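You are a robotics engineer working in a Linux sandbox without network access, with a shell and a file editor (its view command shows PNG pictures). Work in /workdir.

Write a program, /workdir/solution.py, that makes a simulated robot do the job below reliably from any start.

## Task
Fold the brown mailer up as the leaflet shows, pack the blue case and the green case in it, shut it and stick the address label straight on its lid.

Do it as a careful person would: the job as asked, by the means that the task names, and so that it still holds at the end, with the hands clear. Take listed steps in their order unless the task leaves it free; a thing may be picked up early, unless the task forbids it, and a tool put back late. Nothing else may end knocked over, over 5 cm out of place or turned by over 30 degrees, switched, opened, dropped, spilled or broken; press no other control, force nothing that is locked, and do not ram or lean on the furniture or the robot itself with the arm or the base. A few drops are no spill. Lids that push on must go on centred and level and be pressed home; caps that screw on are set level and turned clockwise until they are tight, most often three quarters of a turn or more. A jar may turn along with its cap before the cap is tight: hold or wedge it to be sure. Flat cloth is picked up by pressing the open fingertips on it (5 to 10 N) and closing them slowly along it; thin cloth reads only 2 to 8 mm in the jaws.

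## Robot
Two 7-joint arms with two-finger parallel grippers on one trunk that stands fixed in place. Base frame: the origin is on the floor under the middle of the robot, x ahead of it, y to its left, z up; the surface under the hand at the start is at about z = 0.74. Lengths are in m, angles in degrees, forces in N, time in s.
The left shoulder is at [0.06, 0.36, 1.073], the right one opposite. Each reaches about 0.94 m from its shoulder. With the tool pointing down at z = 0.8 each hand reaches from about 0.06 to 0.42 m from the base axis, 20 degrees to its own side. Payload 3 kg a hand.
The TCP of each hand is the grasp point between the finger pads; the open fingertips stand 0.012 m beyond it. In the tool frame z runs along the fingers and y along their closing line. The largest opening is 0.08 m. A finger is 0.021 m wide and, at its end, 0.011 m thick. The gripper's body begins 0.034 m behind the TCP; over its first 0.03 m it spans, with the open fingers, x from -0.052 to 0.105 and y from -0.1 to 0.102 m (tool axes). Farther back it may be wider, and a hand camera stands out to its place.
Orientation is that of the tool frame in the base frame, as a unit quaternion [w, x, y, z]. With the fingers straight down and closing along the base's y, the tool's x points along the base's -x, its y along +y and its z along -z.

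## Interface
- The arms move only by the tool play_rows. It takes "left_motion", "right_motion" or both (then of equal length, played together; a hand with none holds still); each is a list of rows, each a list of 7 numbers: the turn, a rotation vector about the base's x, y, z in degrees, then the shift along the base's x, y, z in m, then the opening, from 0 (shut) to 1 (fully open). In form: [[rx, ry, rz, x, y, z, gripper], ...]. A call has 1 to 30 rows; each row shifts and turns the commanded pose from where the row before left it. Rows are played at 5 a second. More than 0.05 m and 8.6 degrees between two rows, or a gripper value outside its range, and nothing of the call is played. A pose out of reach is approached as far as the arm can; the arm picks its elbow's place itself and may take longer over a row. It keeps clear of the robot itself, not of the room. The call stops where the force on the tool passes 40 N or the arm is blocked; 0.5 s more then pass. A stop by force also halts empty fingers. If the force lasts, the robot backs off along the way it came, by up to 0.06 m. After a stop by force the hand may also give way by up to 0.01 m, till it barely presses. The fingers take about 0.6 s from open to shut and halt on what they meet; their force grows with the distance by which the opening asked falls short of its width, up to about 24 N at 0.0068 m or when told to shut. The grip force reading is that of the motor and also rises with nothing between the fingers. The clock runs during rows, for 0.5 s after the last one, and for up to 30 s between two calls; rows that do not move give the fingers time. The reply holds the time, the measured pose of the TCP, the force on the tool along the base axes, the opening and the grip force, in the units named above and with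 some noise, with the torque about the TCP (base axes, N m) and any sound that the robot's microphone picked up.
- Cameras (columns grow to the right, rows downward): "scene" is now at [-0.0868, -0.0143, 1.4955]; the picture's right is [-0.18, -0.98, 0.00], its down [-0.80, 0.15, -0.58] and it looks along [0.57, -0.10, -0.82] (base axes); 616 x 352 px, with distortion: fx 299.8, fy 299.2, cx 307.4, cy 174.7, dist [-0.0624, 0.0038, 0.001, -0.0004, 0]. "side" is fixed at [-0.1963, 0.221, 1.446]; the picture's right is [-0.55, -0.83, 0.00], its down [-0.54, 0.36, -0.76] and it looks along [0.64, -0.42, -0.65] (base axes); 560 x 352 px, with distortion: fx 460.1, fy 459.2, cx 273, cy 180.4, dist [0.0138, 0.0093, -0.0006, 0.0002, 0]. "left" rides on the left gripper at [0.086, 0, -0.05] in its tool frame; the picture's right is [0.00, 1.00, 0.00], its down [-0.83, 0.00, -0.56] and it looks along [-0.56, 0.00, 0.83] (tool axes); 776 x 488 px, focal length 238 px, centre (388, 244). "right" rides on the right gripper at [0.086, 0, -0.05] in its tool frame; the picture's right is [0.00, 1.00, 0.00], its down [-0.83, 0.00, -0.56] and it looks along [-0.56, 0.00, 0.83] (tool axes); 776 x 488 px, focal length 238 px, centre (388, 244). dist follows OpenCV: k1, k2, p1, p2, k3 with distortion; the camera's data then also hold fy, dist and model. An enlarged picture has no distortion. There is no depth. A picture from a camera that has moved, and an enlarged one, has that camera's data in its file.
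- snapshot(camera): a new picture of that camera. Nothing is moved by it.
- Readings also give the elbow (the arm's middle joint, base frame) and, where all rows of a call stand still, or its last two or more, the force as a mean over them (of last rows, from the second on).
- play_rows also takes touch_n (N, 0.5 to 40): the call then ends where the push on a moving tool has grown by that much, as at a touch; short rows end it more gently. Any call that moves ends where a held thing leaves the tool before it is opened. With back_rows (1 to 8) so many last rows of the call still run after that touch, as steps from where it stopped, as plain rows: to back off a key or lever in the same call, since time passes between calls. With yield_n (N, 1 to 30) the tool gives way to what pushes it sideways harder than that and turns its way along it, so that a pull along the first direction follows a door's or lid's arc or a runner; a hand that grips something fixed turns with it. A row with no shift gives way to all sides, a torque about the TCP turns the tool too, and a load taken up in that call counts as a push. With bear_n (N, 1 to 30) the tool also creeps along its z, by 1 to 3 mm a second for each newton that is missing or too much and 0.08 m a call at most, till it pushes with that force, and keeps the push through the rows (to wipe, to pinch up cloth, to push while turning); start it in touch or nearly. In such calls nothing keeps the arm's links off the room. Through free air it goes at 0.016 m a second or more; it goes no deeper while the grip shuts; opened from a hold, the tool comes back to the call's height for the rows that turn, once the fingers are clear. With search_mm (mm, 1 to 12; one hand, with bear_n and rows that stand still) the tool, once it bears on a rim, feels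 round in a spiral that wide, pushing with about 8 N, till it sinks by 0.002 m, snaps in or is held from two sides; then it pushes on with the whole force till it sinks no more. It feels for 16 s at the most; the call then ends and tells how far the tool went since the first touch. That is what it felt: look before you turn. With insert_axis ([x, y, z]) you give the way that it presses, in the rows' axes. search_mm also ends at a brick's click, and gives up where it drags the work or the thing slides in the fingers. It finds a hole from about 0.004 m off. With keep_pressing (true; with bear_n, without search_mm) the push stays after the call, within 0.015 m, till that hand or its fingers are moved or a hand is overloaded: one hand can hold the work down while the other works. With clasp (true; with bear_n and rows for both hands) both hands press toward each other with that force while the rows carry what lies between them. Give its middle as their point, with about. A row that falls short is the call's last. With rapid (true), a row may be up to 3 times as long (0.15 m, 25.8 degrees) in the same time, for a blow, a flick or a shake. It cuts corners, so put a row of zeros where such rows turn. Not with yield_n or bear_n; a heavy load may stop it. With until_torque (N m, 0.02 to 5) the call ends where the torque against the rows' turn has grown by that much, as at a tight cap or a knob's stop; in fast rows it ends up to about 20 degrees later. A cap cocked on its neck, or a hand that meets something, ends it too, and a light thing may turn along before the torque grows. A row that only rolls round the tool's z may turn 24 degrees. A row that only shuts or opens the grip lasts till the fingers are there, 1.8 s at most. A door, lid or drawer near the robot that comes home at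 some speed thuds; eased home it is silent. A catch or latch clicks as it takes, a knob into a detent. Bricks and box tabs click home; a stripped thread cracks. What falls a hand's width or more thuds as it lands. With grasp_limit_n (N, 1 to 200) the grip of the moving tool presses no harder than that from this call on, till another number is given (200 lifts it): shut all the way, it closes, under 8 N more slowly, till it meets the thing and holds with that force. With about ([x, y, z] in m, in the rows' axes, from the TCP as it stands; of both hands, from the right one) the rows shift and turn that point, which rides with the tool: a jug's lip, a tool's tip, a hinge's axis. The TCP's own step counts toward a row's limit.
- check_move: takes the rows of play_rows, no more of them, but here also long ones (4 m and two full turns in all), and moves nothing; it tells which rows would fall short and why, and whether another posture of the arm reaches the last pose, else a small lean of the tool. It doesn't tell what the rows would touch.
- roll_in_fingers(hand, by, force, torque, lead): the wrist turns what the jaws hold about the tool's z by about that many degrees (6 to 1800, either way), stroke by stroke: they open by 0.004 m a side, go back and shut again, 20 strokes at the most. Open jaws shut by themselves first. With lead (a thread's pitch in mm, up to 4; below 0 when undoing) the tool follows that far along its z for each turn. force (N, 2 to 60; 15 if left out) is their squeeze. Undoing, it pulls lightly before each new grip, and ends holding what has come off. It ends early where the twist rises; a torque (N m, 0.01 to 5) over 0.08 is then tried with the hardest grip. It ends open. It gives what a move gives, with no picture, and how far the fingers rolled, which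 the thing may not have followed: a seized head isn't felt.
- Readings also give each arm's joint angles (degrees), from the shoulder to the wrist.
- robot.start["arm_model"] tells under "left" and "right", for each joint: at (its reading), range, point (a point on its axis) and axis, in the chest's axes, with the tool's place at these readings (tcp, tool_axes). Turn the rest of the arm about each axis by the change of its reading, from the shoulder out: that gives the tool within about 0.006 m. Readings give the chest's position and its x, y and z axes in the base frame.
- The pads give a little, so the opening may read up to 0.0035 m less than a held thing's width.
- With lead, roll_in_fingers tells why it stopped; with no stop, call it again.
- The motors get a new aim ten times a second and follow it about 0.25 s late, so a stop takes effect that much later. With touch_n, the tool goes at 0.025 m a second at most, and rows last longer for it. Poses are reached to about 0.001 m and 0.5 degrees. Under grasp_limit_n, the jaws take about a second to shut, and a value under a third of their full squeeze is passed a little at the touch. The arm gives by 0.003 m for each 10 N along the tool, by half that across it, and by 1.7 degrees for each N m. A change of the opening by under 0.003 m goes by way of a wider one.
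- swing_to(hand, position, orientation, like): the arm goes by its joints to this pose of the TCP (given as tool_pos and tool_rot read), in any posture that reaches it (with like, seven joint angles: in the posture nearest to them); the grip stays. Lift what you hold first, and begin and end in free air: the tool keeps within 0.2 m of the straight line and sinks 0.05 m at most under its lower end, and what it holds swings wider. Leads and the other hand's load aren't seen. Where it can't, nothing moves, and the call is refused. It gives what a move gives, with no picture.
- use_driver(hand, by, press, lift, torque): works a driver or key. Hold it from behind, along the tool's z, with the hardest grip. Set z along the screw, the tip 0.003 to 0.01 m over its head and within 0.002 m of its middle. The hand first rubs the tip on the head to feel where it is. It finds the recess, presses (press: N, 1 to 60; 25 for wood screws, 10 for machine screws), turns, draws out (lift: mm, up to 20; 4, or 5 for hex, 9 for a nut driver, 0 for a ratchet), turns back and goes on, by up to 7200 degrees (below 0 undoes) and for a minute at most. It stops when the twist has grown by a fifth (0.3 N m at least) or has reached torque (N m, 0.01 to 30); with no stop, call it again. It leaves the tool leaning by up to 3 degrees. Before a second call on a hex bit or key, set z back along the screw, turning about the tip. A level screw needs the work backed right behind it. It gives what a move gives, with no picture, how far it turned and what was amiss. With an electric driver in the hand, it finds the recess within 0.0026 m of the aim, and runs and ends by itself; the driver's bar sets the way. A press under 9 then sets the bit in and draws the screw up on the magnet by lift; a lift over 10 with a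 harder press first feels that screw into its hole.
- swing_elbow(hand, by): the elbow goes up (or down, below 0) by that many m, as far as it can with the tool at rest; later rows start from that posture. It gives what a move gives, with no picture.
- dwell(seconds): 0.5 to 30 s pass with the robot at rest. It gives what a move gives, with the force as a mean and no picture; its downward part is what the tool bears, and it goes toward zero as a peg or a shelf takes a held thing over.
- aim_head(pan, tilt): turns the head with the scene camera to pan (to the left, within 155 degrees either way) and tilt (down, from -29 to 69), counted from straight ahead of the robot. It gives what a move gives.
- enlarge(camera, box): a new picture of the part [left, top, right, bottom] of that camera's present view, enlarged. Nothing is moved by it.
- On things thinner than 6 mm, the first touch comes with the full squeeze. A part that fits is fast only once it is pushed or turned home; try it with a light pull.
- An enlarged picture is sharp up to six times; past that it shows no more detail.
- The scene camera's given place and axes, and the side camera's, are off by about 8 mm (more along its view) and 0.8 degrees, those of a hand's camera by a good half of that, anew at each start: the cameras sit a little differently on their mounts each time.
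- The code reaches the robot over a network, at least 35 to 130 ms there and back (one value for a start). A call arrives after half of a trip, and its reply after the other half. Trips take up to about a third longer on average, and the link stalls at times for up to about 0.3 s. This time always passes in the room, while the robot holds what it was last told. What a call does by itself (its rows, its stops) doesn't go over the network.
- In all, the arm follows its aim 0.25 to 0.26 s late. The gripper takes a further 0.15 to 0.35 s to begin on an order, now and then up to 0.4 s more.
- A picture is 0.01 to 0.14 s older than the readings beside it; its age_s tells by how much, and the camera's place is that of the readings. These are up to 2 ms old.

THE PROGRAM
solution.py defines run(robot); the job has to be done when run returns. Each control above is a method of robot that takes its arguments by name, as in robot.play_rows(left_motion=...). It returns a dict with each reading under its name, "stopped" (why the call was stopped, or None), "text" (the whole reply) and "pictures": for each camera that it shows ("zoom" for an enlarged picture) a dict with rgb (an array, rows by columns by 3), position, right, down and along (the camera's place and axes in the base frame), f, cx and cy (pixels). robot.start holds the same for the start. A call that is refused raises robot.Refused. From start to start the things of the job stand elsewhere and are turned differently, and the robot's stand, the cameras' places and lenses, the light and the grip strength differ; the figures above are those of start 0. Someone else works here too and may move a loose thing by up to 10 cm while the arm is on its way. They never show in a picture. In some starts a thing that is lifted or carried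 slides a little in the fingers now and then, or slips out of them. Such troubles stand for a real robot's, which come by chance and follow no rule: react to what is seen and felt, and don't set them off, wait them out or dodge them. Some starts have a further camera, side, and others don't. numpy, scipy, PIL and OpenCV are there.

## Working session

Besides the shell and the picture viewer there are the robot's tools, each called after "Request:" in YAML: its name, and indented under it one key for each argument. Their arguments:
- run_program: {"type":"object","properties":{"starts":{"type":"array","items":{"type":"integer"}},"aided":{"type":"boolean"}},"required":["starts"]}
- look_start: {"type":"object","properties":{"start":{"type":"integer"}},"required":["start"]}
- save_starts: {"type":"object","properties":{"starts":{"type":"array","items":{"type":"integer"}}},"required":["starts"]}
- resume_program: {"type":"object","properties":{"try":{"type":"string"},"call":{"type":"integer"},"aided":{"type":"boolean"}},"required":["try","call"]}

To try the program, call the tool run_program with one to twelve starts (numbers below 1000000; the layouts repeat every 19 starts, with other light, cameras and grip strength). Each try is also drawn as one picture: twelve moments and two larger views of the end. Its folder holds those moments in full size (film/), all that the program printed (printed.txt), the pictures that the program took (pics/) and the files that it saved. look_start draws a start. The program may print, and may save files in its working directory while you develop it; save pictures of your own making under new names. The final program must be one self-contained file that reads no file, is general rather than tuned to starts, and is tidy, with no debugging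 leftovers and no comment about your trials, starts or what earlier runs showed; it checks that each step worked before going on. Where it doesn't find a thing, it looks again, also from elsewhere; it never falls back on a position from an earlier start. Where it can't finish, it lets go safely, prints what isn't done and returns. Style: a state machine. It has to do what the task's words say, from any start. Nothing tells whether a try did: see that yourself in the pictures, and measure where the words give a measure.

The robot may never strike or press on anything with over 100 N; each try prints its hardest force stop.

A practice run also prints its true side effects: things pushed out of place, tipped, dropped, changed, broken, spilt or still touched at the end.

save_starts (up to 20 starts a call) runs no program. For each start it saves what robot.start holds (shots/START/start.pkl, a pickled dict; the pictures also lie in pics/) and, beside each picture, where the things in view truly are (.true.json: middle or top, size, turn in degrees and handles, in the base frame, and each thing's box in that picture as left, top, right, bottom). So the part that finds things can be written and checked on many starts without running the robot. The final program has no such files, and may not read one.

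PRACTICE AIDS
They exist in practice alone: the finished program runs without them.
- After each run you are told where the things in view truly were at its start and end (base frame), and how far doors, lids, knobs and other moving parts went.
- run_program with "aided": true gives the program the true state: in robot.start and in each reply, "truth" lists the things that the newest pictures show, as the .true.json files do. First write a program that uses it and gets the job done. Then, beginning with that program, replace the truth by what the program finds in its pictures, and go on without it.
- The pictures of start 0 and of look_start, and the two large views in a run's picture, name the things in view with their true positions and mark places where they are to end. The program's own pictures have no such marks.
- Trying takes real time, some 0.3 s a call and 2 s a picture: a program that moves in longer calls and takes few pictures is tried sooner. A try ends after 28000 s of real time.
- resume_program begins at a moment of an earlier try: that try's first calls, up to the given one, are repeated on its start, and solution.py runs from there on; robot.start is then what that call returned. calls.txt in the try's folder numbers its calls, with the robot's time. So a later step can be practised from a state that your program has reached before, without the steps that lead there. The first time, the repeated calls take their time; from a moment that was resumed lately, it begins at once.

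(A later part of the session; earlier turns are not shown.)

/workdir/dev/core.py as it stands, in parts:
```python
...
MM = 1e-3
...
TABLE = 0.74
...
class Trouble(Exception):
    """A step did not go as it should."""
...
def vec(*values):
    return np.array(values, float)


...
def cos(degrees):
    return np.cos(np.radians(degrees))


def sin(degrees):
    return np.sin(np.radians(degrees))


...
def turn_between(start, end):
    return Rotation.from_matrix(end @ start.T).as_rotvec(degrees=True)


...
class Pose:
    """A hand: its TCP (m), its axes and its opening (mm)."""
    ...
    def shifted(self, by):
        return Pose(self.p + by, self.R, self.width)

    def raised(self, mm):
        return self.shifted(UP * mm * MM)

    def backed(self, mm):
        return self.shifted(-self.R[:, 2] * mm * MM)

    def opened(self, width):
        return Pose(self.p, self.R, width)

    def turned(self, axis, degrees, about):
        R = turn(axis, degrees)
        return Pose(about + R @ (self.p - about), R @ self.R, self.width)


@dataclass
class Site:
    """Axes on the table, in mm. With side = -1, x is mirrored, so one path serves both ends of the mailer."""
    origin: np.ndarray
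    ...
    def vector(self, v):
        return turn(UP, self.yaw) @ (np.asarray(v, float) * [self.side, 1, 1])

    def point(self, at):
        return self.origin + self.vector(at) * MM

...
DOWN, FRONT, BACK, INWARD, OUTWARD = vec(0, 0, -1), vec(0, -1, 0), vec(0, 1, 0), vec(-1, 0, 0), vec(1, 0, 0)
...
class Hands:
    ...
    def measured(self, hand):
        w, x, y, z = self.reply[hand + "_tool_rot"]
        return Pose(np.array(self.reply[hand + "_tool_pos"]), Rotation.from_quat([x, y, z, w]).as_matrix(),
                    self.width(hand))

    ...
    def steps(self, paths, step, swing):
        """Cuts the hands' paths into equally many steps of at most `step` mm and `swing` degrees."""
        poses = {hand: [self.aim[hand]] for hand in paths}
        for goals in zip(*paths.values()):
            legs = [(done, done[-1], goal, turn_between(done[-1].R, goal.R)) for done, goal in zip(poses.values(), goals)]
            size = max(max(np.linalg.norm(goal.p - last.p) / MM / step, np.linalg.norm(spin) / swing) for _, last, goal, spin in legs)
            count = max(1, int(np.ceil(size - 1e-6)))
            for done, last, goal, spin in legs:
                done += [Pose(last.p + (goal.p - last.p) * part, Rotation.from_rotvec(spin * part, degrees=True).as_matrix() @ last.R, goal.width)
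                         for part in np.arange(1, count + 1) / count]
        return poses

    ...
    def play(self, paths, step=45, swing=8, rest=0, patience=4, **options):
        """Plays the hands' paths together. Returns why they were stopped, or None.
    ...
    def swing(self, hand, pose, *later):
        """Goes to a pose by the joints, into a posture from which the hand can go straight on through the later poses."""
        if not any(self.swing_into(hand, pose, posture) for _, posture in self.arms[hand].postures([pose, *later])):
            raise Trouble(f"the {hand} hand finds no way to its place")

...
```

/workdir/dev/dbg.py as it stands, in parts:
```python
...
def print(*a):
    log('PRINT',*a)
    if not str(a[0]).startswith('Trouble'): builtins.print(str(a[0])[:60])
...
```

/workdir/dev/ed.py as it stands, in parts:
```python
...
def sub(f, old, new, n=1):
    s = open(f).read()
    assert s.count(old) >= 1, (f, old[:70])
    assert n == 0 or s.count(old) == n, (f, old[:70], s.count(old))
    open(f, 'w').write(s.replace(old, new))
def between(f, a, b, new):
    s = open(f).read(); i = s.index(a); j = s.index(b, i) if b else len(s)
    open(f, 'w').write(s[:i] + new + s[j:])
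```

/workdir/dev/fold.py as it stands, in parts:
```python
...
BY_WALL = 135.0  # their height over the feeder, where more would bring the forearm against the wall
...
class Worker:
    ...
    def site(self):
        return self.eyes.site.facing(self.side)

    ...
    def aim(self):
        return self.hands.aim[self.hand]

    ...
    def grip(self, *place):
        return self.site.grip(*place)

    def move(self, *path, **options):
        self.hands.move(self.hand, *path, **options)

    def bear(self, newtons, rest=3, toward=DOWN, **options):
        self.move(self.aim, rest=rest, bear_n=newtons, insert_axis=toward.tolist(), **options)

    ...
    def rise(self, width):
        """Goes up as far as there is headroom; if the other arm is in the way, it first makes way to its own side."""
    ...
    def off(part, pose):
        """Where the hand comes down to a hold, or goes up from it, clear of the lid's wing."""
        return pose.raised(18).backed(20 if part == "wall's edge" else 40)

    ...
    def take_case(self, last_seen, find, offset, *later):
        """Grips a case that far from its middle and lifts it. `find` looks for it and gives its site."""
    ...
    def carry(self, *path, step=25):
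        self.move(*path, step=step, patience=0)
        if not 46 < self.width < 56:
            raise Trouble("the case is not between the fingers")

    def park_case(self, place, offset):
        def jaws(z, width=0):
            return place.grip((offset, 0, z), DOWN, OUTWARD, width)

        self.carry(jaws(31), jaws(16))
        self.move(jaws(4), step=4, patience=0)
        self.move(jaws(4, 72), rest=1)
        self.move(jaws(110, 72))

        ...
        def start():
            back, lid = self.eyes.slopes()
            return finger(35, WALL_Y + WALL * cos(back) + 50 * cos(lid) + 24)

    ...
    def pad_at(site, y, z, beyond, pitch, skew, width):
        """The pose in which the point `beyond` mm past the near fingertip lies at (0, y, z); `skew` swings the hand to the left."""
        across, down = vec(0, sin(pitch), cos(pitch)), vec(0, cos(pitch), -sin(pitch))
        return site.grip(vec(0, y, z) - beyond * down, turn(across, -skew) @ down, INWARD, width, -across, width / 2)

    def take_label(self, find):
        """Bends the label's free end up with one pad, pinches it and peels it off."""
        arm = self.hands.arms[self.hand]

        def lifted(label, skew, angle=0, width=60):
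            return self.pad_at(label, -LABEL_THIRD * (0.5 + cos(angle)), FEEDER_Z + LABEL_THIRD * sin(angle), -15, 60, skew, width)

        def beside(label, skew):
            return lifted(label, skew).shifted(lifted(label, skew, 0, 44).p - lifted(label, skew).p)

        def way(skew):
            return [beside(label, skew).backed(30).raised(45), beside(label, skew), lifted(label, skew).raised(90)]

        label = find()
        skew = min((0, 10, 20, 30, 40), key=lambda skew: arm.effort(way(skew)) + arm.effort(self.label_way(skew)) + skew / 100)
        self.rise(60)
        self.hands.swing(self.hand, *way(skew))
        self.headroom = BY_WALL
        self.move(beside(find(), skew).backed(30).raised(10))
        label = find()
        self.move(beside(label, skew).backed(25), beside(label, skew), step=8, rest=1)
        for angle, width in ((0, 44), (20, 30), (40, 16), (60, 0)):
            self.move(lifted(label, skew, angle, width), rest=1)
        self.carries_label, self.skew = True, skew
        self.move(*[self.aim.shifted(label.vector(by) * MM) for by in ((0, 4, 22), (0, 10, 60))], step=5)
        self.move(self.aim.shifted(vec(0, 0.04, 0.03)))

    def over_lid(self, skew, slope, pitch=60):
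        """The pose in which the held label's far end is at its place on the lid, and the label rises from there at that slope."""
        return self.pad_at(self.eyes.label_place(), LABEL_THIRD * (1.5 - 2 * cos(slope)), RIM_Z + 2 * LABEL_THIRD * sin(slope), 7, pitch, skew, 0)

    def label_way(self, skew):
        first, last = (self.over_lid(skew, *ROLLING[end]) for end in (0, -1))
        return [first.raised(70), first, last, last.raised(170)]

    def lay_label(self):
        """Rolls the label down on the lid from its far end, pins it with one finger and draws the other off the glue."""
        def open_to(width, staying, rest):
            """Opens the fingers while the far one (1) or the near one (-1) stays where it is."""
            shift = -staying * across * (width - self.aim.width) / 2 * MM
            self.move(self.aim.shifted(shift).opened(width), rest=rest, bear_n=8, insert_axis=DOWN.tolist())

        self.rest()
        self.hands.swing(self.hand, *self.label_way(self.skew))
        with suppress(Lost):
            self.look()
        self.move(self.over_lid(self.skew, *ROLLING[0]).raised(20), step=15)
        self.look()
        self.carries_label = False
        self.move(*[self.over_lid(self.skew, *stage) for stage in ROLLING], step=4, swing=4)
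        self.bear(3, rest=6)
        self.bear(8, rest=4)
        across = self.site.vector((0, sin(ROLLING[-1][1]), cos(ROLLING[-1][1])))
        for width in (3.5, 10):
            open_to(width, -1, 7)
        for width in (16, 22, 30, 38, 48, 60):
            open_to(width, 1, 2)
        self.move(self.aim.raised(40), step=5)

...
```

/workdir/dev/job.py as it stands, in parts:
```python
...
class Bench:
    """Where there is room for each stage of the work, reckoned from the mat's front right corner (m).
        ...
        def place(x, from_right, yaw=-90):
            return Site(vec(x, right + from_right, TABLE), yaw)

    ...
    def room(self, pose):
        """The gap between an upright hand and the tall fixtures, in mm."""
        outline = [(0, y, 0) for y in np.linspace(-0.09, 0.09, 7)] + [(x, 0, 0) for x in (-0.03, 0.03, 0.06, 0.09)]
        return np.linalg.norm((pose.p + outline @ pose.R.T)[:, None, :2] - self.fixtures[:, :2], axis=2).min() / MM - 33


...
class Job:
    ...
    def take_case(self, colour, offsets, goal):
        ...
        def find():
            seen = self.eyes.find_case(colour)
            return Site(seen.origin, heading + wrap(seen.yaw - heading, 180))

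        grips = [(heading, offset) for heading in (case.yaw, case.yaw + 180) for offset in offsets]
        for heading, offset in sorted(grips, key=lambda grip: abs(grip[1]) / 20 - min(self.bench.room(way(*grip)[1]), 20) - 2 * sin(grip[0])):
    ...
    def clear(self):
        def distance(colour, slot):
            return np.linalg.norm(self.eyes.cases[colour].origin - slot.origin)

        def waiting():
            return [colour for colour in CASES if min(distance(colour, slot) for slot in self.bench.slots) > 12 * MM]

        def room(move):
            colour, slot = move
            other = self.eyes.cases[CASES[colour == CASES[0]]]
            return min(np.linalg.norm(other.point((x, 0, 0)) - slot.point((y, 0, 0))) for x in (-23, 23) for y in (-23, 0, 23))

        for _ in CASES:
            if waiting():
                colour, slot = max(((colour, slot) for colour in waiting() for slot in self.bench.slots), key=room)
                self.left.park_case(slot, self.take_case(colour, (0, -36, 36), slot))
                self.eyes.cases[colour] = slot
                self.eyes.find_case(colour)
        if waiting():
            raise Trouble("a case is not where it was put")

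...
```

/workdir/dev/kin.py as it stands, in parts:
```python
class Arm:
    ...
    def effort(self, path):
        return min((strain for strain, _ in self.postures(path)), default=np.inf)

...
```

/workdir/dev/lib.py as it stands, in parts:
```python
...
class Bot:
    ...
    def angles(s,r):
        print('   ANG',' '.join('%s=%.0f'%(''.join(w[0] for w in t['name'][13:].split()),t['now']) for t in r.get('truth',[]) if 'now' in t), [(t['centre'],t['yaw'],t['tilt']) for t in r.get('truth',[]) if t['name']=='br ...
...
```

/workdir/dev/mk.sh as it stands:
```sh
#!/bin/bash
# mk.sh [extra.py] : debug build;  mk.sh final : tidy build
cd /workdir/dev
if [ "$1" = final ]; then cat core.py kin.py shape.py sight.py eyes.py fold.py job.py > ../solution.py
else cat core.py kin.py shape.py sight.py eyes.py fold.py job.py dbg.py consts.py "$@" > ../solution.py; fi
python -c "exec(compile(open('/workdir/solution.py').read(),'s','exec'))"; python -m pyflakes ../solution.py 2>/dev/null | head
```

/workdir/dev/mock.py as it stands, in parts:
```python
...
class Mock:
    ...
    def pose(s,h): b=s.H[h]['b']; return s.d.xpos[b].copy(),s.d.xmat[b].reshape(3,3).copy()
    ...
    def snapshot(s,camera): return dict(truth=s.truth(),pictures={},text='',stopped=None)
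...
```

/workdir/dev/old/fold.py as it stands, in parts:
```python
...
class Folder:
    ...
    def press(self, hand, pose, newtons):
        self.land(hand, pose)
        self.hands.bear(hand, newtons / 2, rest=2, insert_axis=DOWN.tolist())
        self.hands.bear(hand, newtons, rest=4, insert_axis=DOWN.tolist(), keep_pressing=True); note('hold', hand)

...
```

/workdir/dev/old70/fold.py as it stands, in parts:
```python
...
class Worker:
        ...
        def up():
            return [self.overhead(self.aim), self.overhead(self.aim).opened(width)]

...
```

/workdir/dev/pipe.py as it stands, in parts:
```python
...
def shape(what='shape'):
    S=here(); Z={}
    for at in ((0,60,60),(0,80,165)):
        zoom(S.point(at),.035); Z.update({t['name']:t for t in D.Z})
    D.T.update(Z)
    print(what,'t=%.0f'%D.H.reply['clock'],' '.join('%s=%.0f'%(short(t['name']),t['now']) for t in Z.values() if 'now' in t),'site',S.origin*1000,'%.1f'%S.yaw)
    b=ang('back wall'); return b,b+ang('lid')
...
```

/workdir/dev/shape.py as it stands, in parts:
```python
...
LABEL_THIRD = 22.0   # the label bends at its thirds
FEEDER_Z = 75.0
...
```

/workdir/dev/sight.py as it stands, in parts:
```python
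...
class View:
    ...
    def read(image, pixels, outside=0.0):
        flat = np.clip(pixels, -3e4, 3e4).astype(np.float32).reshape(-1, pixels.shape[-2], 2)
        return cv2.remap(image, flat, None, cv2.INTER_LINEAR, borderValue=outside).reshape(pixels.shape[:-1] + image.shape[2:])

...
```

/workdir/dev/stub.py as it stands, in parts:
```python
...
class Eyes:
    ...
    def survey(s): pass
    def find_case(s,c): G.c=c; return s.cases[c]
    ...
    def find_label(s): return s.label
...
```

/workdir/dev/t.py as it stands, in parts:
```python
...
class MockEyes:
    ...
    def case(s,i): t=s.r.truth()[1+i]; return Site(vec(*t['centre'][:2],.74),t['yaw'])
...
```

View /tmp/m.png

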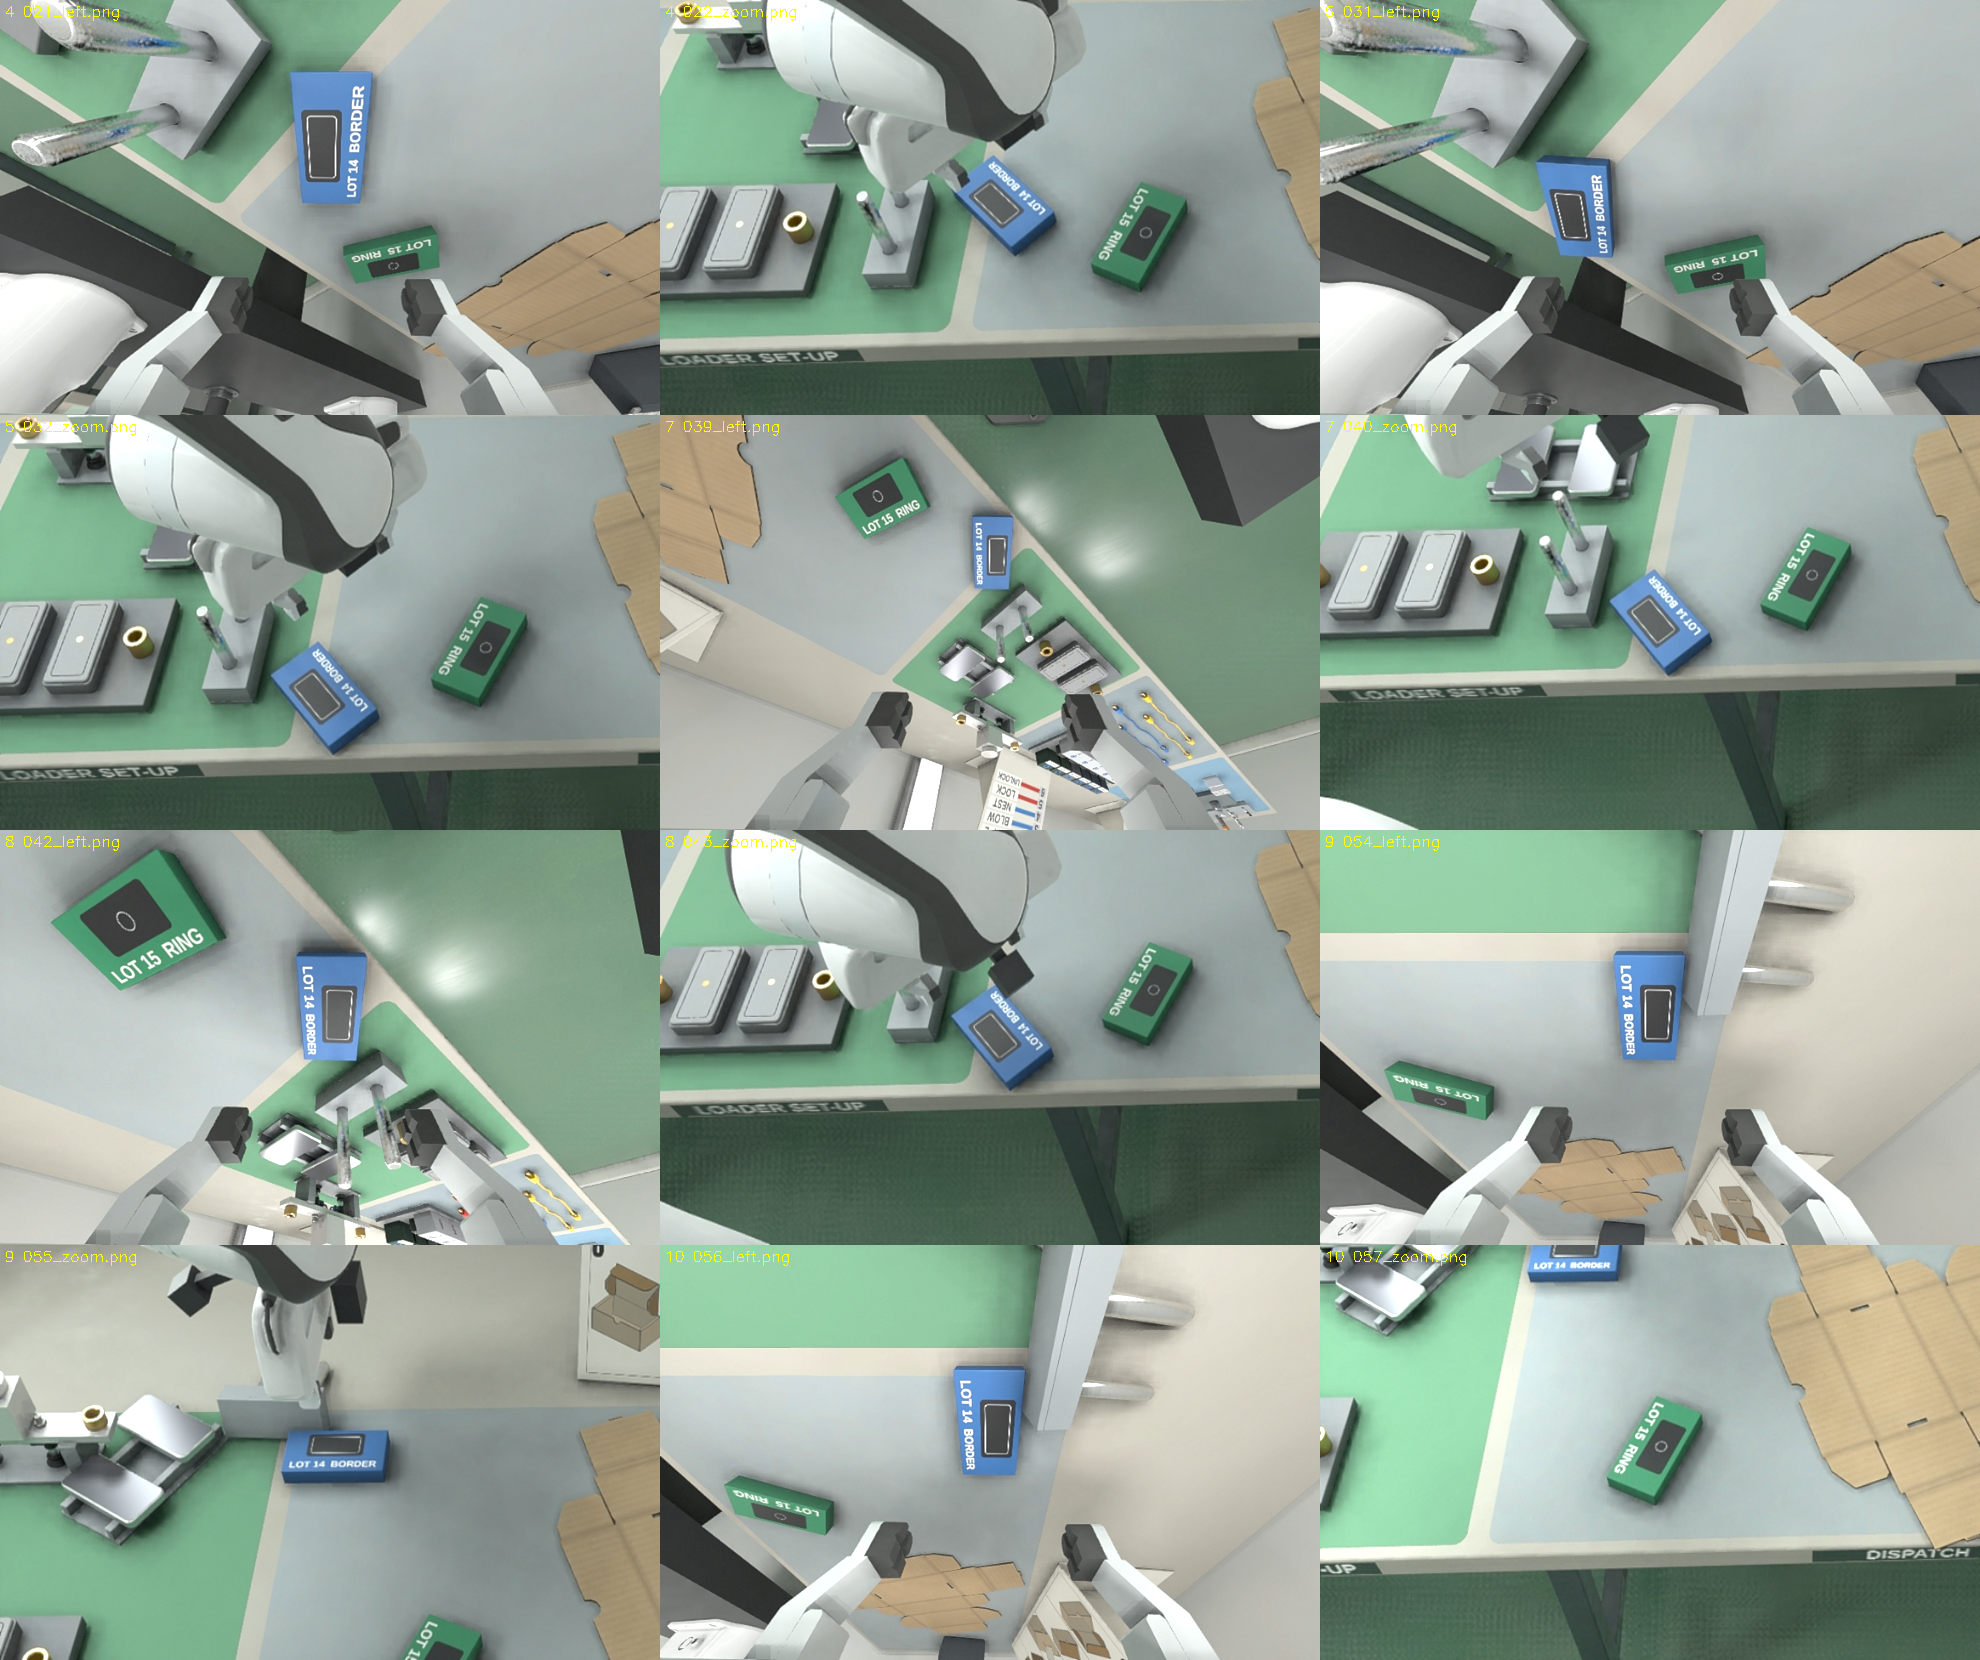

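```bash
cd /workdir/dev; mkdir -p old79; cp core.py eyes.py fold.py job.py old79/; cat e51.py; cat dbg.py | head -90; cat ../runs/078_start112/printed.txt | head -20
```

```text
def tweak(job):
    job.attempt=1; job.survey(); E=job.eyes; R=job.right; H=job.hands
    g=job.bench.ends['left']; E.site=Site(g.origin+vec(.012,0,0),-88); E.angles['back wall']=90
    job.peel_label(); print('peeled %d'%D.n)
    H.swing('right',*R.label_way(R.skew)); print('goal %d %s'%(D.n,np.degrees(H.joints('right')).round().astype(int)))
    job.robot.snapshot(camera='right'); job.robot.snapshot(camera='scene')
    return False


import sys,pickle,builtins,copy,time,traceback
np.set_printoptions(precision=1,suppress=True,linewidth=220)
class D: log=None; state=''; looks=[]; n=0; pics=[]; told={}; T=[]; PEEK={}; E=None
def log(*a):
    D.log=D.log or open('log.txt','w'); builtins.print(*a,file=D.log,flush=True)
def print(*a):
    log('PRINT',*a)
    if not str(a[0]).startswith('Trouble'): builtins.print(str(a[0])[:60])
def short(n): return {'lid':'lid','tuck flap':'tuck'}.get(n,''.join(w[0] for w in n.split()))
def angs(A): return ' '.join('%s=%.0f'%(short(k),v) for k,v in A.items() if abs(v)>2)
def parts(T): return {t['name'][13:]:t for t in T if t['name'].startswith('brown mailer')}
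class Spy:
    def __init__(s,r): s.r=r; s.start=r.start; s.Refused=r.Refused; s.last=r.start
    def __getattr__(s,n):
        def f(**k):
            D.n+=1; fr=sys._getframe(1); names=[]
            while fr and fr.f_code.co_name!='run':
                if fr.f_code.co_name not in('move','move_both','play','swing_to','<lambda>','<listcomp>'): names.append('%s:%d'%(fr.f_code.co_name,fr.f_lineno))
                fr=fr.f_back
            try: r=getattr(s.r,n)(**k)
            except s.r.Refused as e: log(D.n,n,names[:2],'REFUSED',str(e)[:300]); raise
            if n in('snapshot','enlarge'): D.pics.append((D.n,next(iter(r['pictures'])))); D.T=D.T+(r.get('truth') or []); return r
            s.last=r; S=getattr(D.E,'site',None) or Site(vec(0,0,.74),0); t='%d t%.0f %s'%(D.n,r['clock'],'<'.join(names[:2]))
            for h in HANDS:
                if h+'_motion' in k or k.get('hand')==h or r['stopped']:
                    t+=' %s p%s F%s w%.1f'%(h[0].upper(),'[%.0f %.0f %.1f]'%tuple(S.local(np.array(r[h+'_tool_pos']))),S.components(np.array(r[h+'_force'])).round().astype(int),r[h+'_gripper_width']*1000)
                    if n=='swing_to' or r['stopped'] or r[h+'_joint angles'][3]>163: t+=' q%s'%np.round(r[h+'_joint angles']).astype(int)
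            extra=[l[:260] for l in r['text'].split('\n') if l and not l.startswith(('clock','left_','right_','chest','head','truth'))]
            extra=[l for l in extra if r['stopped'] or any(w in l for w in('heard','reach','short','meet','itself','lean','hardest','touch'))]
            log(t,*extra)
            who=names[0].split(':')[0] if names else ''
            if who in D.PEEK and 'truth' in s.start and n=='play_rows' and (who!='raise_flap' or 'bear_n' in k and D.state!='FRONT_FLAP'):
                D.n+=1; N=parts(s.r.snapshot(camera='left' if 'left_motion' in k else 'right').get('truth') or [])
                log('  PEEK #%d'%D.n,' '.join('%s=%s'%(short(k),N[k]['now']) for k in N if short(k) in D.PEEK[who].split()),'at %s %.1f'%(S.local(vec(*N['']['centre'])),wrap(N['']['yaw']-S.yaw)) if '' in N else '')
            return r
        return f
def watch(name):
    f=getattr(Eyes,name)
    def g(s,*a):
        top=not getattr(D,'inside',0); D.inside=getattr(D,'inside',0)+1; out=None; t0=time.process_time(); by=sys._getframe(1).f_code.co_name; by=sys._getframe(2).f_code.co_name if by in('look','find','in_box') else by
        if top: D.pics=[]; D.T=[]; D.fits=[]; before=pickle.loads(pickle.dumps(dict(site=s.site and (s.site.origin,s.site.yaw),angles=s.angles,ranges=s.ranges,bent=s.bent,errors=s.cameras.errors,cov=s.cameras.covariance,balance=s.balance,mat=s.mat,cases={k:(v.origin,v.yaw) for k,v in s.cases.items()},label=s.label and (s.label.origin,s.label.yaw))))
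        try: out=f(s,*a); return out
        except Trouble as e: out='LOST'; raise
        finally:
            D.inside-=1
            if top:
                D.looks.append(dict(kind=name,args=a,state=D.state,by=by,n=D.n,pics=D.pics,truth=D.T,before=before,reply={k:v for k,v in s.hands.reply.items() if k not in('pictures','truth','text')}))
                t='   %s %d #%d m%s cpu%.1f'%({'check_mailer':'look'}.get(name,name),len(D.looks)-1,D.n,'/'.join('%.2f'%m for m in D.fits[-3:]),time.process_time()-t0)
                if isinstance(out,str): t+=' LOST'
                N=parts(D.T); D.err=''
                if s.site and name not in('find_case','find_label'):
                    t+=' @%.0f %.0f %.1f %s'%(*s.site.origin[:2]*1000,s.site.yaw,angs(s.angles))
                    if '' in N: e=np.r_[-s.site.local(vec(*N['']['centre']))[:2],wrap(s.site.yaw-N['']['yaw'])]; D.err+=' e%s'%e if abs(e).max()>1.6 else ''; D.err+=' tilt%d'%N['']['tilt'] if N['']['tilt']>1 else ''
                    D.err+=''.join(' %s:%s'%(short(k),v['now']) for k,v in N.items() if 'now' in v and abs(v['now']-s.angles[k])>5)
                    if D.err: t+=' TRUE'+D.err
                rise=0
                if isinstance(out,tuple): out,rise=out; t+=' rise %.1f'%rise
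                if isinstance(out,Site):
                    c=[x for x in D.T if x['name']==('case' if name=='find_case' else 'address label')]; t+=' %s %s %.1f'%(a[:1],out.origin[:2]*1000,out.yaw)
                    if c: c=min(c,key=lambda x:np.linalg.norm(x['centre'][:2]-out.origin[:2])); t+=' err %s %.1f z%.0f tilt%s'%(out.origin[:2]*1000-vec(*c['centre'][:2])*1000,wrap(out.yaw-c['yaw'],180),c['centre'][2]*1000-740,c['tilt'])
                    if name=='find_stuck_label': print('label %s %.1f rise %.1f'%(s.site.local(out.origin)[:2],wrap(out.yaw-s.site.yaw,180),rise))
                if name=='share_in_box' and not isinstance(out,str): t+=' %s %.2f %s'%(a[0],out,{(*s.site.local(vec(*x['centre'])).round().astype(int).tolist(),round(wrap(x['yaw']-s.site.yaw,180)),x['tilt']) for x in D.T if x['name']=='case'})
                if name=='survey': t+=' mat %s'%s.mat
                log(t)
    setattr(Eyes,name,g)
for _n in('survey','check_mailer','find_case','find_label','find_stuck_label','share_in_box'): watch(_n)
_fit=Cameras.fit
def fit(*a,**k): r=_fit(*a,**k); D.fits.append(r.matched); return r
Cameras.fit=fit
def run(robot):
    if 'arm_model' not in robot.start: robot.start['arm_model']=MODEL
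    job=Job(Spy(robot)); D.E=job.eyes; D.model=robot.start['arm_model']
    def told(state,f):
        def g():
            D.state=state.name; log('=====',state.name,'call',D.n); D.err=''
            try: return f()
            finally:
                A=job.eyes.angles; S=job.eyes.site; new={k:v for k,v in A.items() if abs(v-D.told.get(k,0))>4}; D.told.update(new)
                log('PRINT %s t%.0f #%d'%(state.name,job.hands.reply['clock'],D.n),'@%.0f %.0f %.0f'%(*S.origin[:2]*1000,S.yaw) if S else '',' '.join('%s=%.0f'%(short(k),v) for k,v in new.items()),'TRUE'+D.err if D.err else '')
                pickle.dump(dict(looks=D.looks,model=D.model),open('looks.pkl','wb'))
        return g
    job.steps={k:told(k,f) for k,f in job.steps.items()}
    first=tweak(job)
    try:
        if first is not False: job.run(*[first] if first else [])
    except Exception: log('PRINT CRASH',traceback.format_exc()); raise
def tweak(job): pass
peeled 29
goal 30 [118  30 -73 144  44   8  99]
```

```bash
cd /workdir/dev; cat > /tmp/e.py <<'EOF'
from ed import *
between('fold.py','    def take_label(self, find):','    def over_lid(','''    def take_label(self, find):
        """Lifts the label's free end with one pad, pinches it and peels it off.

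        The pad has to meet the edge on its way up: pushed toward the feeder, the label would buckle and jam across the jaws.
        """
        arm = self.hands.arms[self.hand]

        def pad(label, skew, inward, up, width=60):
            return self.pad_at(label, inward - 1.5 * LABEL_THIRD, FEEDER_Z + up, -15, 60, skew, width)

        def lifted(angle, width=60):
            return pad(label, skew, LABEL_THIRD * (1 - cos(angle)), LABEL_THIRD * sin(angle), width)

        def beside(label, skew):
            return pad(label, skew, -5, -7)

        def way(skew):
            return [beside(label, skew).backed(30).raised(48), beside(label, skew), pad(label, skew, 0, 90)]

        label = find()
        skew = min((0, 10, 20, 30, 40), key=lambda skew: arm.effort(way(skew)) + arm.effort(self.label_way(skew)) + skew / 100)
        self.rise(60)
        self.hands.swing(self.hand, *way(skew))
        self.headroom = BY_WALL
        self.move(beside(find(), skew).backed(30).raised(13))
        label = find()
        self.move(beside(label, skew).backed(25), beside(label, skew), step=8, rest=1)
        self.move(pad(label, skew, -1, -7), *map(lifted, (5, 20, 35, 45)), step=3, rest=1)
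        self.move(*map(lifted, np.linspace(45, 60, 15), np.linspace(56, 0, 15)), rest=3)
        if self.width > 5:
            self.move(self.aim.opened(60), rest=3)
            raise Trouble("the label does not lie flat between the fingers")
        self.carries_label, self.skew = True, skew
        self.move(*[self.aim.shifted(label.vector(by) * MM) for by in ((0, 4, 22), (0, 10, 60))], step=5)
        self.move(self.aim.shifted(vec(0, 0.04, 0.03)))

''')
sub('fold.py','''        def open_to(width, staying, rest):
            """Opens the fingers while the far one (1) or the near one (-1) stays where it is."""
            shift = -staying * across * (width - self.aim.width) / 2 * MM
            self.move(self.aim.shifted(shift).opened(width), rest=rest, bear_n=8, insert_axis=DOWN.tolist())
''','''        def press(pose, newtons, rest):
            """A stop is passed over: the finger has to be off the glue before the hand goes up."""
            self.hands.play({self.hand: [pose]}, rest=rest, bear_n=newtons, insert_axis=DOWN.tolist())

        def open_to(width, staying, rest):
            """Opens the fingers while the far one (1) or the near one (-1) stays where it is."""
            press(self.aim.shifted(-staying * across * (width - self.aim.width) / 2 * MM).opened(width), 8, rest)
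''')
sub('fold.py','''        self.bear(3, rest=6)
        self.bear(8, rest=4)
        across''','''        press(self.aim, 3, 6)
        press(self.aim, 8, 4)
        across''')
sub('fold.py','''    def park_case(self, place, offset):
        def jaws(z, width=0):
            return place.grip((offset, 0, z), DOWN, OUTWARD, width)

        self.carry(jaws(31), jaws(16))
''','''    def park_case(self, place, offset, room):
        """Carries the held case low over the bench, first stepping to the right as far as it takes to leave the hand `room`."""
        def jaws(z, width=0):
            return place.grip((offset, 0, z), DOWN, OUTWARD, width)

        def least_room(way):
            return min(map(room, self.hands.steps({self.hand: way}, 15, 8, way[0])[self.hand]))

        ways = [(self.aim.shifted(vec(0, -aside * MM, 0)), jaws(31)) for aside in (0, 30, 60, 90, 120)]
        self.carry(*max(ways, key=lambda way: min(least_room(way), 25)), jaws(16))
''')
sub('job.py','''self.take_case(colour, (0, -36, 36), slot))''','''self.take_case(colour, (0, -36, 36), slot), self.bench.room)''')
sub('job.py','''            seen = self.eyes.find_case(colour)
''','''            seen = self.eyes.find_case(colour)
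            if np.linalg.norm(seen.origin - case.origin) > 20 * MM:
                raise Trouble(f"the {colour} case has been moved")
''')
EOF
PYTHONPATH=. python /tmp/e.py; cat ed.py; cat kin.py
```

```text
import re
def sub(f, old, new, n=1):
    s = open(f).read()
    assert s.count(old) >= 1, (f, old[:70])
    assert n == 0 or s.count(old) == n, (f, old[:70], s.count(old))
    open(f, 'w').write(s.replace(old, new))
def between(f, a, b, new):
    s = open(f).read(); i = s.index(a); j = s.index(b, i) if b else len(s)
    open(f, 'w').write(s[:i] + new + s[j:])


class Arm:
    """Kinematics of one arm, used to choose postures with the elbow up, off the joints' limits and off the wall."""

    EASY = np.radians([0, 0, 15, 110, 0, 70, -45])
    WEIGHTS = vec(0.15, 0.1, 0.3, 0, 0.2, 0.1, 0.1)
    MARGINS = np.radians([25, 25, 25, 15, 25, 25, 25])
    WALL_MARGIN = 0.06

    def __init__(self, hand, model, reply):
        self.wall = -np.inf
        chest, axes = np.array(reply["chest position"]), np.array(reply["chest axes"]).T
        self.at = np.radians(model["at"])
        self.low, self.high = np.radians(model["range"]).T
        self.points = chest + np.array(model["point"]) @ axes.T
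        self.axes = np.array([unit(axes @ axis) for axis in model["axis"]])
        self.tcp = chest + axes @ model["tcp"]
        self.tool = Rotation.from_matrix(axes @ np.array(model["tool_axes"]).T).as_matrix()
        self.cover(1 if hand == "right" else -1)

    def cover(self, side):
        """Covers the arm with balls; each is moved by the joints before its link."""
        points, axes = self.points, self.axes
        wrist = points[5] - axes[5] * ((points[5] - points[4]) @ axes[5])
        forearm = axes[4] * np.sign(axes[4] @ (wrist - points[3]))
        bulge = axes[5] * side

        def tool(*at):
            return self.tcp + self.tool @ at

        rods = [(2, points[1], points[2], 0.06), (3, points[3] - 0.06 * axes[3], points[3] + 0.06 * axes[3], 0.06),
                (4, wrist - 0.33 * forearm, wrist - 0.2 * forearm, 0.06), (5, wrist - 0.2 * forearm + 0.07 * bulge, wrist + 0.085 * bulge, 0.045),
                (5, wrist + 0.06 * bulge, wrist, 0.052), (6, wrist, tool(0, 0, -0.21), 0.052), (7, tool(0, 0, -0.25), tool(0, 0, -0.13), 0.045),
                (7, tool(0, -0.078, -0.07), tool(0, 0.078, -0.07), 0.035), (7, tool(-0.038, 0, -0.065), tool(0.095, 0, -0.067), 0.02)]
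        self.links = np.repeat([link for link, *_ in rods], 7)
        self.centres = np.vstack([np.linspace(a, b, 7) for _, a, b, _ in rods])
        self.radii = np.repeat([radius for *_, radius in rods], 7)

    def chain(self, q):
        """The tool's pose, the balls' centres, and the joints' points and axes at these angles."""
        turns, shifts = [np.eye(3)], [np.zeros(3)]
        for point, step in zip(self.points, Rotation.from_rotvec(self.axes * (q - self.at)[:, None]).as_matrix()):
            shifts.append(shifts[-1] + turns[-1] @ (point - step @ point))
            turns.append(turns[-1] @ step)
        turns, shifts = np.array(turns), np.array(shifts)
        return (Pose(turns[7] @ self.tcp + shifts[7], turns[7] @ self.tool, 0),
                np.einsum("nij,nj->ni", turns[self.links], self.centres) + shifts[self.links],
                np.einsum("nij,nj->ni", turns[:7], self.points) + shifts[:7], np.einsum("nij,nj->ni", turns[:7], self.axes))

    def balls(self, q):
        return self.chain(q)[1]

    def discomfort(self, q, balls):
        """How far a posture is from the easy one, and how near to the joints' limits and to the wall."""
        return (self.WEIGHTS * (q - self.EASY), 3 * np.maximum(0, self.MARGINS - np.minimum(q - self.low, self.high - q)),
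                15 * np.maximum(0, self.wall + self.WALL_MARGIN + self.radii - balls[:, 1]) * (self.links < 7))

    def strain(self, q):
        return np.sum(np.concatenate(self.discomfort(q, self.balls(q))) ** 2)

    def solve(self, pose, seed):
        """A comfortable posture near `seed` that reaches the pose, or None."""
        moved = np.arange(7) < self.links[:, None]

        def residuals(q):
            tool, balls, _, _ = self.chain(q)
            return np.concatenate([(tool.p - pose.p) * 300, np.radians(turn_between(pose.R, tool.R)) * 60, [q[2] - seed[2]], *self.discomfort(q, balls)])

        def slopes(q):
            tool, balls, points, axes = self.chain(q)
            _, crowded, walled = self.discomfort(q, balls)
            sideways = np.cross(axes, balls[:, None] - points)[..., 1] * moved * (walled > 0)[:, None]
            return np.vstack([np.cross(axes, tool.p - points).T * 300, axes.T * 60, np.eye(7)[2], np.diag(self.WEIGHTS),
                              3 * np.diag((crowded > 0) * np.sign(2 * q - self.low - self.high)), -15 * sideways])

        fit = least_squares(residuals, np.clip(seed, self.low + 0.07, self.high - 0.07), slopes,
                            bounds=(self.low + 0.06, self.high - 0.06), max_nfev=40, ftol=1e-3)
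        return fit.x if np.linalg.norm(fit.fun[:6]) < 0.5 else None

    def follow(self, q, path):
        """The postures on the way from pose to pose with the least motion, or None if the arm can't follow."""
        way = [q]
        for pose in path:
            for _ in range(60):
                tool, _, points, axes = self.chain(way[-1])
                error = np.r_[pose.p - tool.p, np.radians(turn_between(tool.R, pose.R)) / 4]
                size = np.linalg.norm(error)
                if size < 2 * MM:
                    break
                slopes = np.vstack([np.cross(axes, tool.p - points).T, axes.T / 4])
                way.append(np.clip(way[-1] + np.linalg.pinv(slopes) @ error * min(1, 0.025 / size), self.low + 0.05, self.high - 0.05))
            else:
                return None
        return way

    def postures(self, path):
        """The postures in which to begin a path, each after the worst strain on the way, the best first."""
        found = []
        for key in {1, len(path) // 2, len(path) - 1} if len(path) > 1 else {0}:
            for elbow, twist, roll in ((0, 0, -140), (-10, 0, -45), (30, 0, -45), (0, 0, 60), (10, 110, -45), (10, -70, -140)):
                q = self.solve(path[key], np.radians([20, 20, elbow, 110, twist, 55, roll]))
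                before = q is not None and self.follow(q, path[:key][::-1])
                after = before and self.follow(q, path[key + 1:])
                if after:
                    found.append((max(self.strain(passed) for passed in before + after), before[-1]))
        return sorted(found, key=lambda posture: posture[0])

    def effort(self, path):
        return min((strain for strain, _ in self.postures(path)), default=np.inf)

    def wall_gap(self, q):
        return ((self.balls(q)[:, 1] - self.radii).min() - self.wall) / MM

    def gap(self, q, other, other_q):
        """The least distance to the other arm, in mm."""
        return (np.linalg.norm(self.balls(q)[:, None] - other.balls(other_q), axis=2) - self.radii[:, None] - other.radii).min() / MM
```

```bash
cd /workdir/dev; cat > /tmp/e.py <<'EOF'
from ed import *
sub('core.py','''        return Pose(about + R @ (self.p - about), R @ self.R, self.width)
''','''        return Pose(about + R @ (self.p - about), R @ self.R, self.width)

    def toward(self, goal, part):
        spin = Rotation.from_rotvec(turn_between(self.R, goal.R) * part, degrees=True).as_matrix()
        return Pose(self.p + (goal.p - self.p) * part, spin @ self.R, goal.width)
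''')
sub('core.py','''            legs = [(done, done[-1], goal, turn_between(done[-1].R, goal.R)) for done, goal in zip(poses.values(), goals)]
            size = max(max(np.linalg.norm(goal.p - last.p) / MM / step, np.linalg.norm(spin) / swing) for _, last, goal, spin in legs)
            count = max(1, int(np.ceil(size - 1e-6)))
            for done, last, goal, spin in legs:
                done += [Pose(last.p + (goal.p - last.p) * part, Rotation.from_rotvec(spin * part, degrees=True).as_matrix() @ last.R, goal.width)
                         for part in np.arange(1, count + 1) / count]
''','''            legs = [(done, done[-1], goal) for done, goal in zip(poses.values(), goals)]
            size = max(max(np.linalg.norm(goal.p - last.p) / MM / step, np.linalg.norm(turn_between(last.R, goal.R)) / swing) for _, last, goal in legs)
            count = max(1, int(np.ceil(size - 1e-6)))
            for done, last, goal in legs:
                done += [last.toward(goal, part) for part in np.arange(1, count + 1) / count]
''')
sub('fold.py','''        def least_room(way):
            return min(map(room, self.hands.steps({self.hand: way}, 15, 8, way[0])[self.hand]))

        ways = [(self.aim.shifted(vec(0, -aside * MM, 0)), jaws(31)) for aside in (0, 30, 60, 90, 120)]
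        self.carry(*max(ways, key=lambda way: min(least_room(way), 25)), jaws(16))
''','''        def room_from(pose):
            return min(25, *(room(pose.toward(jaws(31), part)) for part in np.linspace(0, 1, 25)))

        self.carry(max((self.aim.shifted(vec(0, -aside * MM, 0)) for aside in range(0, 121, 30)), key=room_from), jaws(31), jaws(16))
''')
EOF
PYTHONPATH=. python /tmp/e.py; grep -n "turned(" *.py | grep -v "def turned" | head -5
cat > t15.py <<'EOF'
import numpy as np
exec(''.join(open(f).read() for f in 'core.py kin.py shape.py sight.py eyes.py fold.py job.py'.split()))
rng=np.random.default_rng(0); from collections import Counter; C=Counter(); worst=[]
for n in range(1500):
    front=rng.choice([.27,.32,.37,.42,.47]); right=-.514
    B=Bench(front,right,Site(vec(.6,-.43,TABLE),-90))
    case=Site(vec(front+rng.uniform(.03,.35),right+rng.uniform(.55,.8),TABLE),rng.uniform(0,180)); slot=B.slots[rng.integers(2)]
    def g(site,o,z): return site.grip((o,0,z),DOWN,OUTWARD,0)
    grips=[(h,o) for h in (case.yaw,case.yaw+180) for o in (0,-36,36)]
    h,o=min(grips,key=lambda G: abs(G[1])/20-min(B.room(g(Site(case.origin,G[0]),G[1],3)),20)-2*sin(G[0]))
    a=g(Site(case.origin,h),o,31); b=g(slot,o,31)
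    def rf(p): return min(25,*(B.room(p.toward(b,t)) for t in np.linspace(0,1,25)))
    aside=max(range(0,121,30),key=lambda s: rf(a.shifted(vec(0,-s*MM,0))))
    via=a.shifted(vec(0,-aside*MM,0)); first=min(B.room(a.toward(via,t)) for t in np.linspace(0,1,8))
    C[aside]+=1; worst.append((round(min(rf(via),first)),round(B.room(a)),round(rf(a)),round(rf(via)),aside,o,round(B.room(b)),front))
print(C); print(sorted(worst)[:25]); print(sum(w[2]<0 for w in worst),sum(w[0]<0 for w in worst),sum(w[0]<10 for w in worst))
EOF
python t15.py
```

```text
Counter({0: 1364, 30: 85, 60: 26, 90: 21, 120: 4})
[(-27, -19, -22, 25, 90, 36, 83, np.float64(0.42)), (-25, -19, -32, -8, 120, 36, 32, np.float64(0.47)), (-16, -16, -18, 25, 60, 36, 62, np.float64(0.37)), (-16, -13, -13, 25, 90, 36, 128, np.float64(0.27)), (-15, -11, -11, 25, 90, 36, 112, np.float64(0.37)), (-10, -10, -29, -7, 120, 36, 32, np.float64(0.47)), (-4, -4, -16, 25, 60, 36, 199, np.float64(0.27)), (-4, -4, -4, 25, 30, -36, 63, np.float64(0.47)), (-3, -3, -3, 25, 30, -36, 197, np.float64(0.32)), (4, 4, 4, 25, 30, -36, 164, np.float64(0.37)), (5, 5, 2, 25, 60, 36, 71, np.float64(0.47)), (9, 9, 9, 25, 30, -36, 148, np.float64(0.32)), (10, 10, 10, 25, 30, -36, 144, np.float64(0.42)), (10, 10, 10, 25, 60, -36, 77, np.float64(0.42)), (10, 54, -14, 10, 120, 36, 52, np.float64(0.42)), (11, 11, -13, 25, 60, -36, 197, np.float64(0.32)), (11, 11, 4, 25, 30, -36, 164, np.float64(0.37)), (11, 11, 11, 25, 30, -36, 77, np.float64(0.42)), (12, 12, 12, 25, 30, -36, 63, np.float64(0.47)), (14, 14, 14, 25, 30, -36, 164, np.float64(0.37)), (14, 14, 14, 25, 30, 36, 154, np.float64(0.32)), (15, 15, -6, 25, 60, 36, 52, np.float64(0.42)), (15, 15, 15, 25, 30, -36, 63, np.float64(0.47)), (15, 15, 15, 25, 30, -36, 128, np.float64(0.47)), (16,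 16, 13, 25, 30, -36, 197, np.float64(0.32))]
29 9 12
```

```bash
cd /workdir/dev; cat > /tmp/e.py <<'EOF'
from ed import *
between('core.py','    def turned(self','    def toward(','')
EOF
PYTHONPATH=. python /tmp/e.py
cat > e54.py <<'EOF'
def tweak(job):
    job.attempt=1; job.survey(); E=job.eyes; R=job.right; H=job.hands
    g=job.bench.ends['left']; E.site=Site(g.origin+vec(.012,0,0),-88); E.angles['back wall']=90
    b=(-3,0,3)[int(abs(job.robot.start['left_tool_pos'][0])*1e4)%3]
    def find():
        L=E.find_label(); return Site(L.point((0,b,0)),L.yaw)
    try: R.take_label(find)
    except Trouble as e: print('TROUBLE %s'%e)
    T=[t for t in job.robot.snapshot(camera='right')['truth'] if t['name']=='address label']; m=H.measured('right')
    print('b%d sk%d w%.1f %s'%(b,R.skew,R.width,[((vec(*t['centre'])-m.p)@m.R*1000) for t in T]))
    return False
EOF
./mk.sh e54.py
```

```text
(no output)
```

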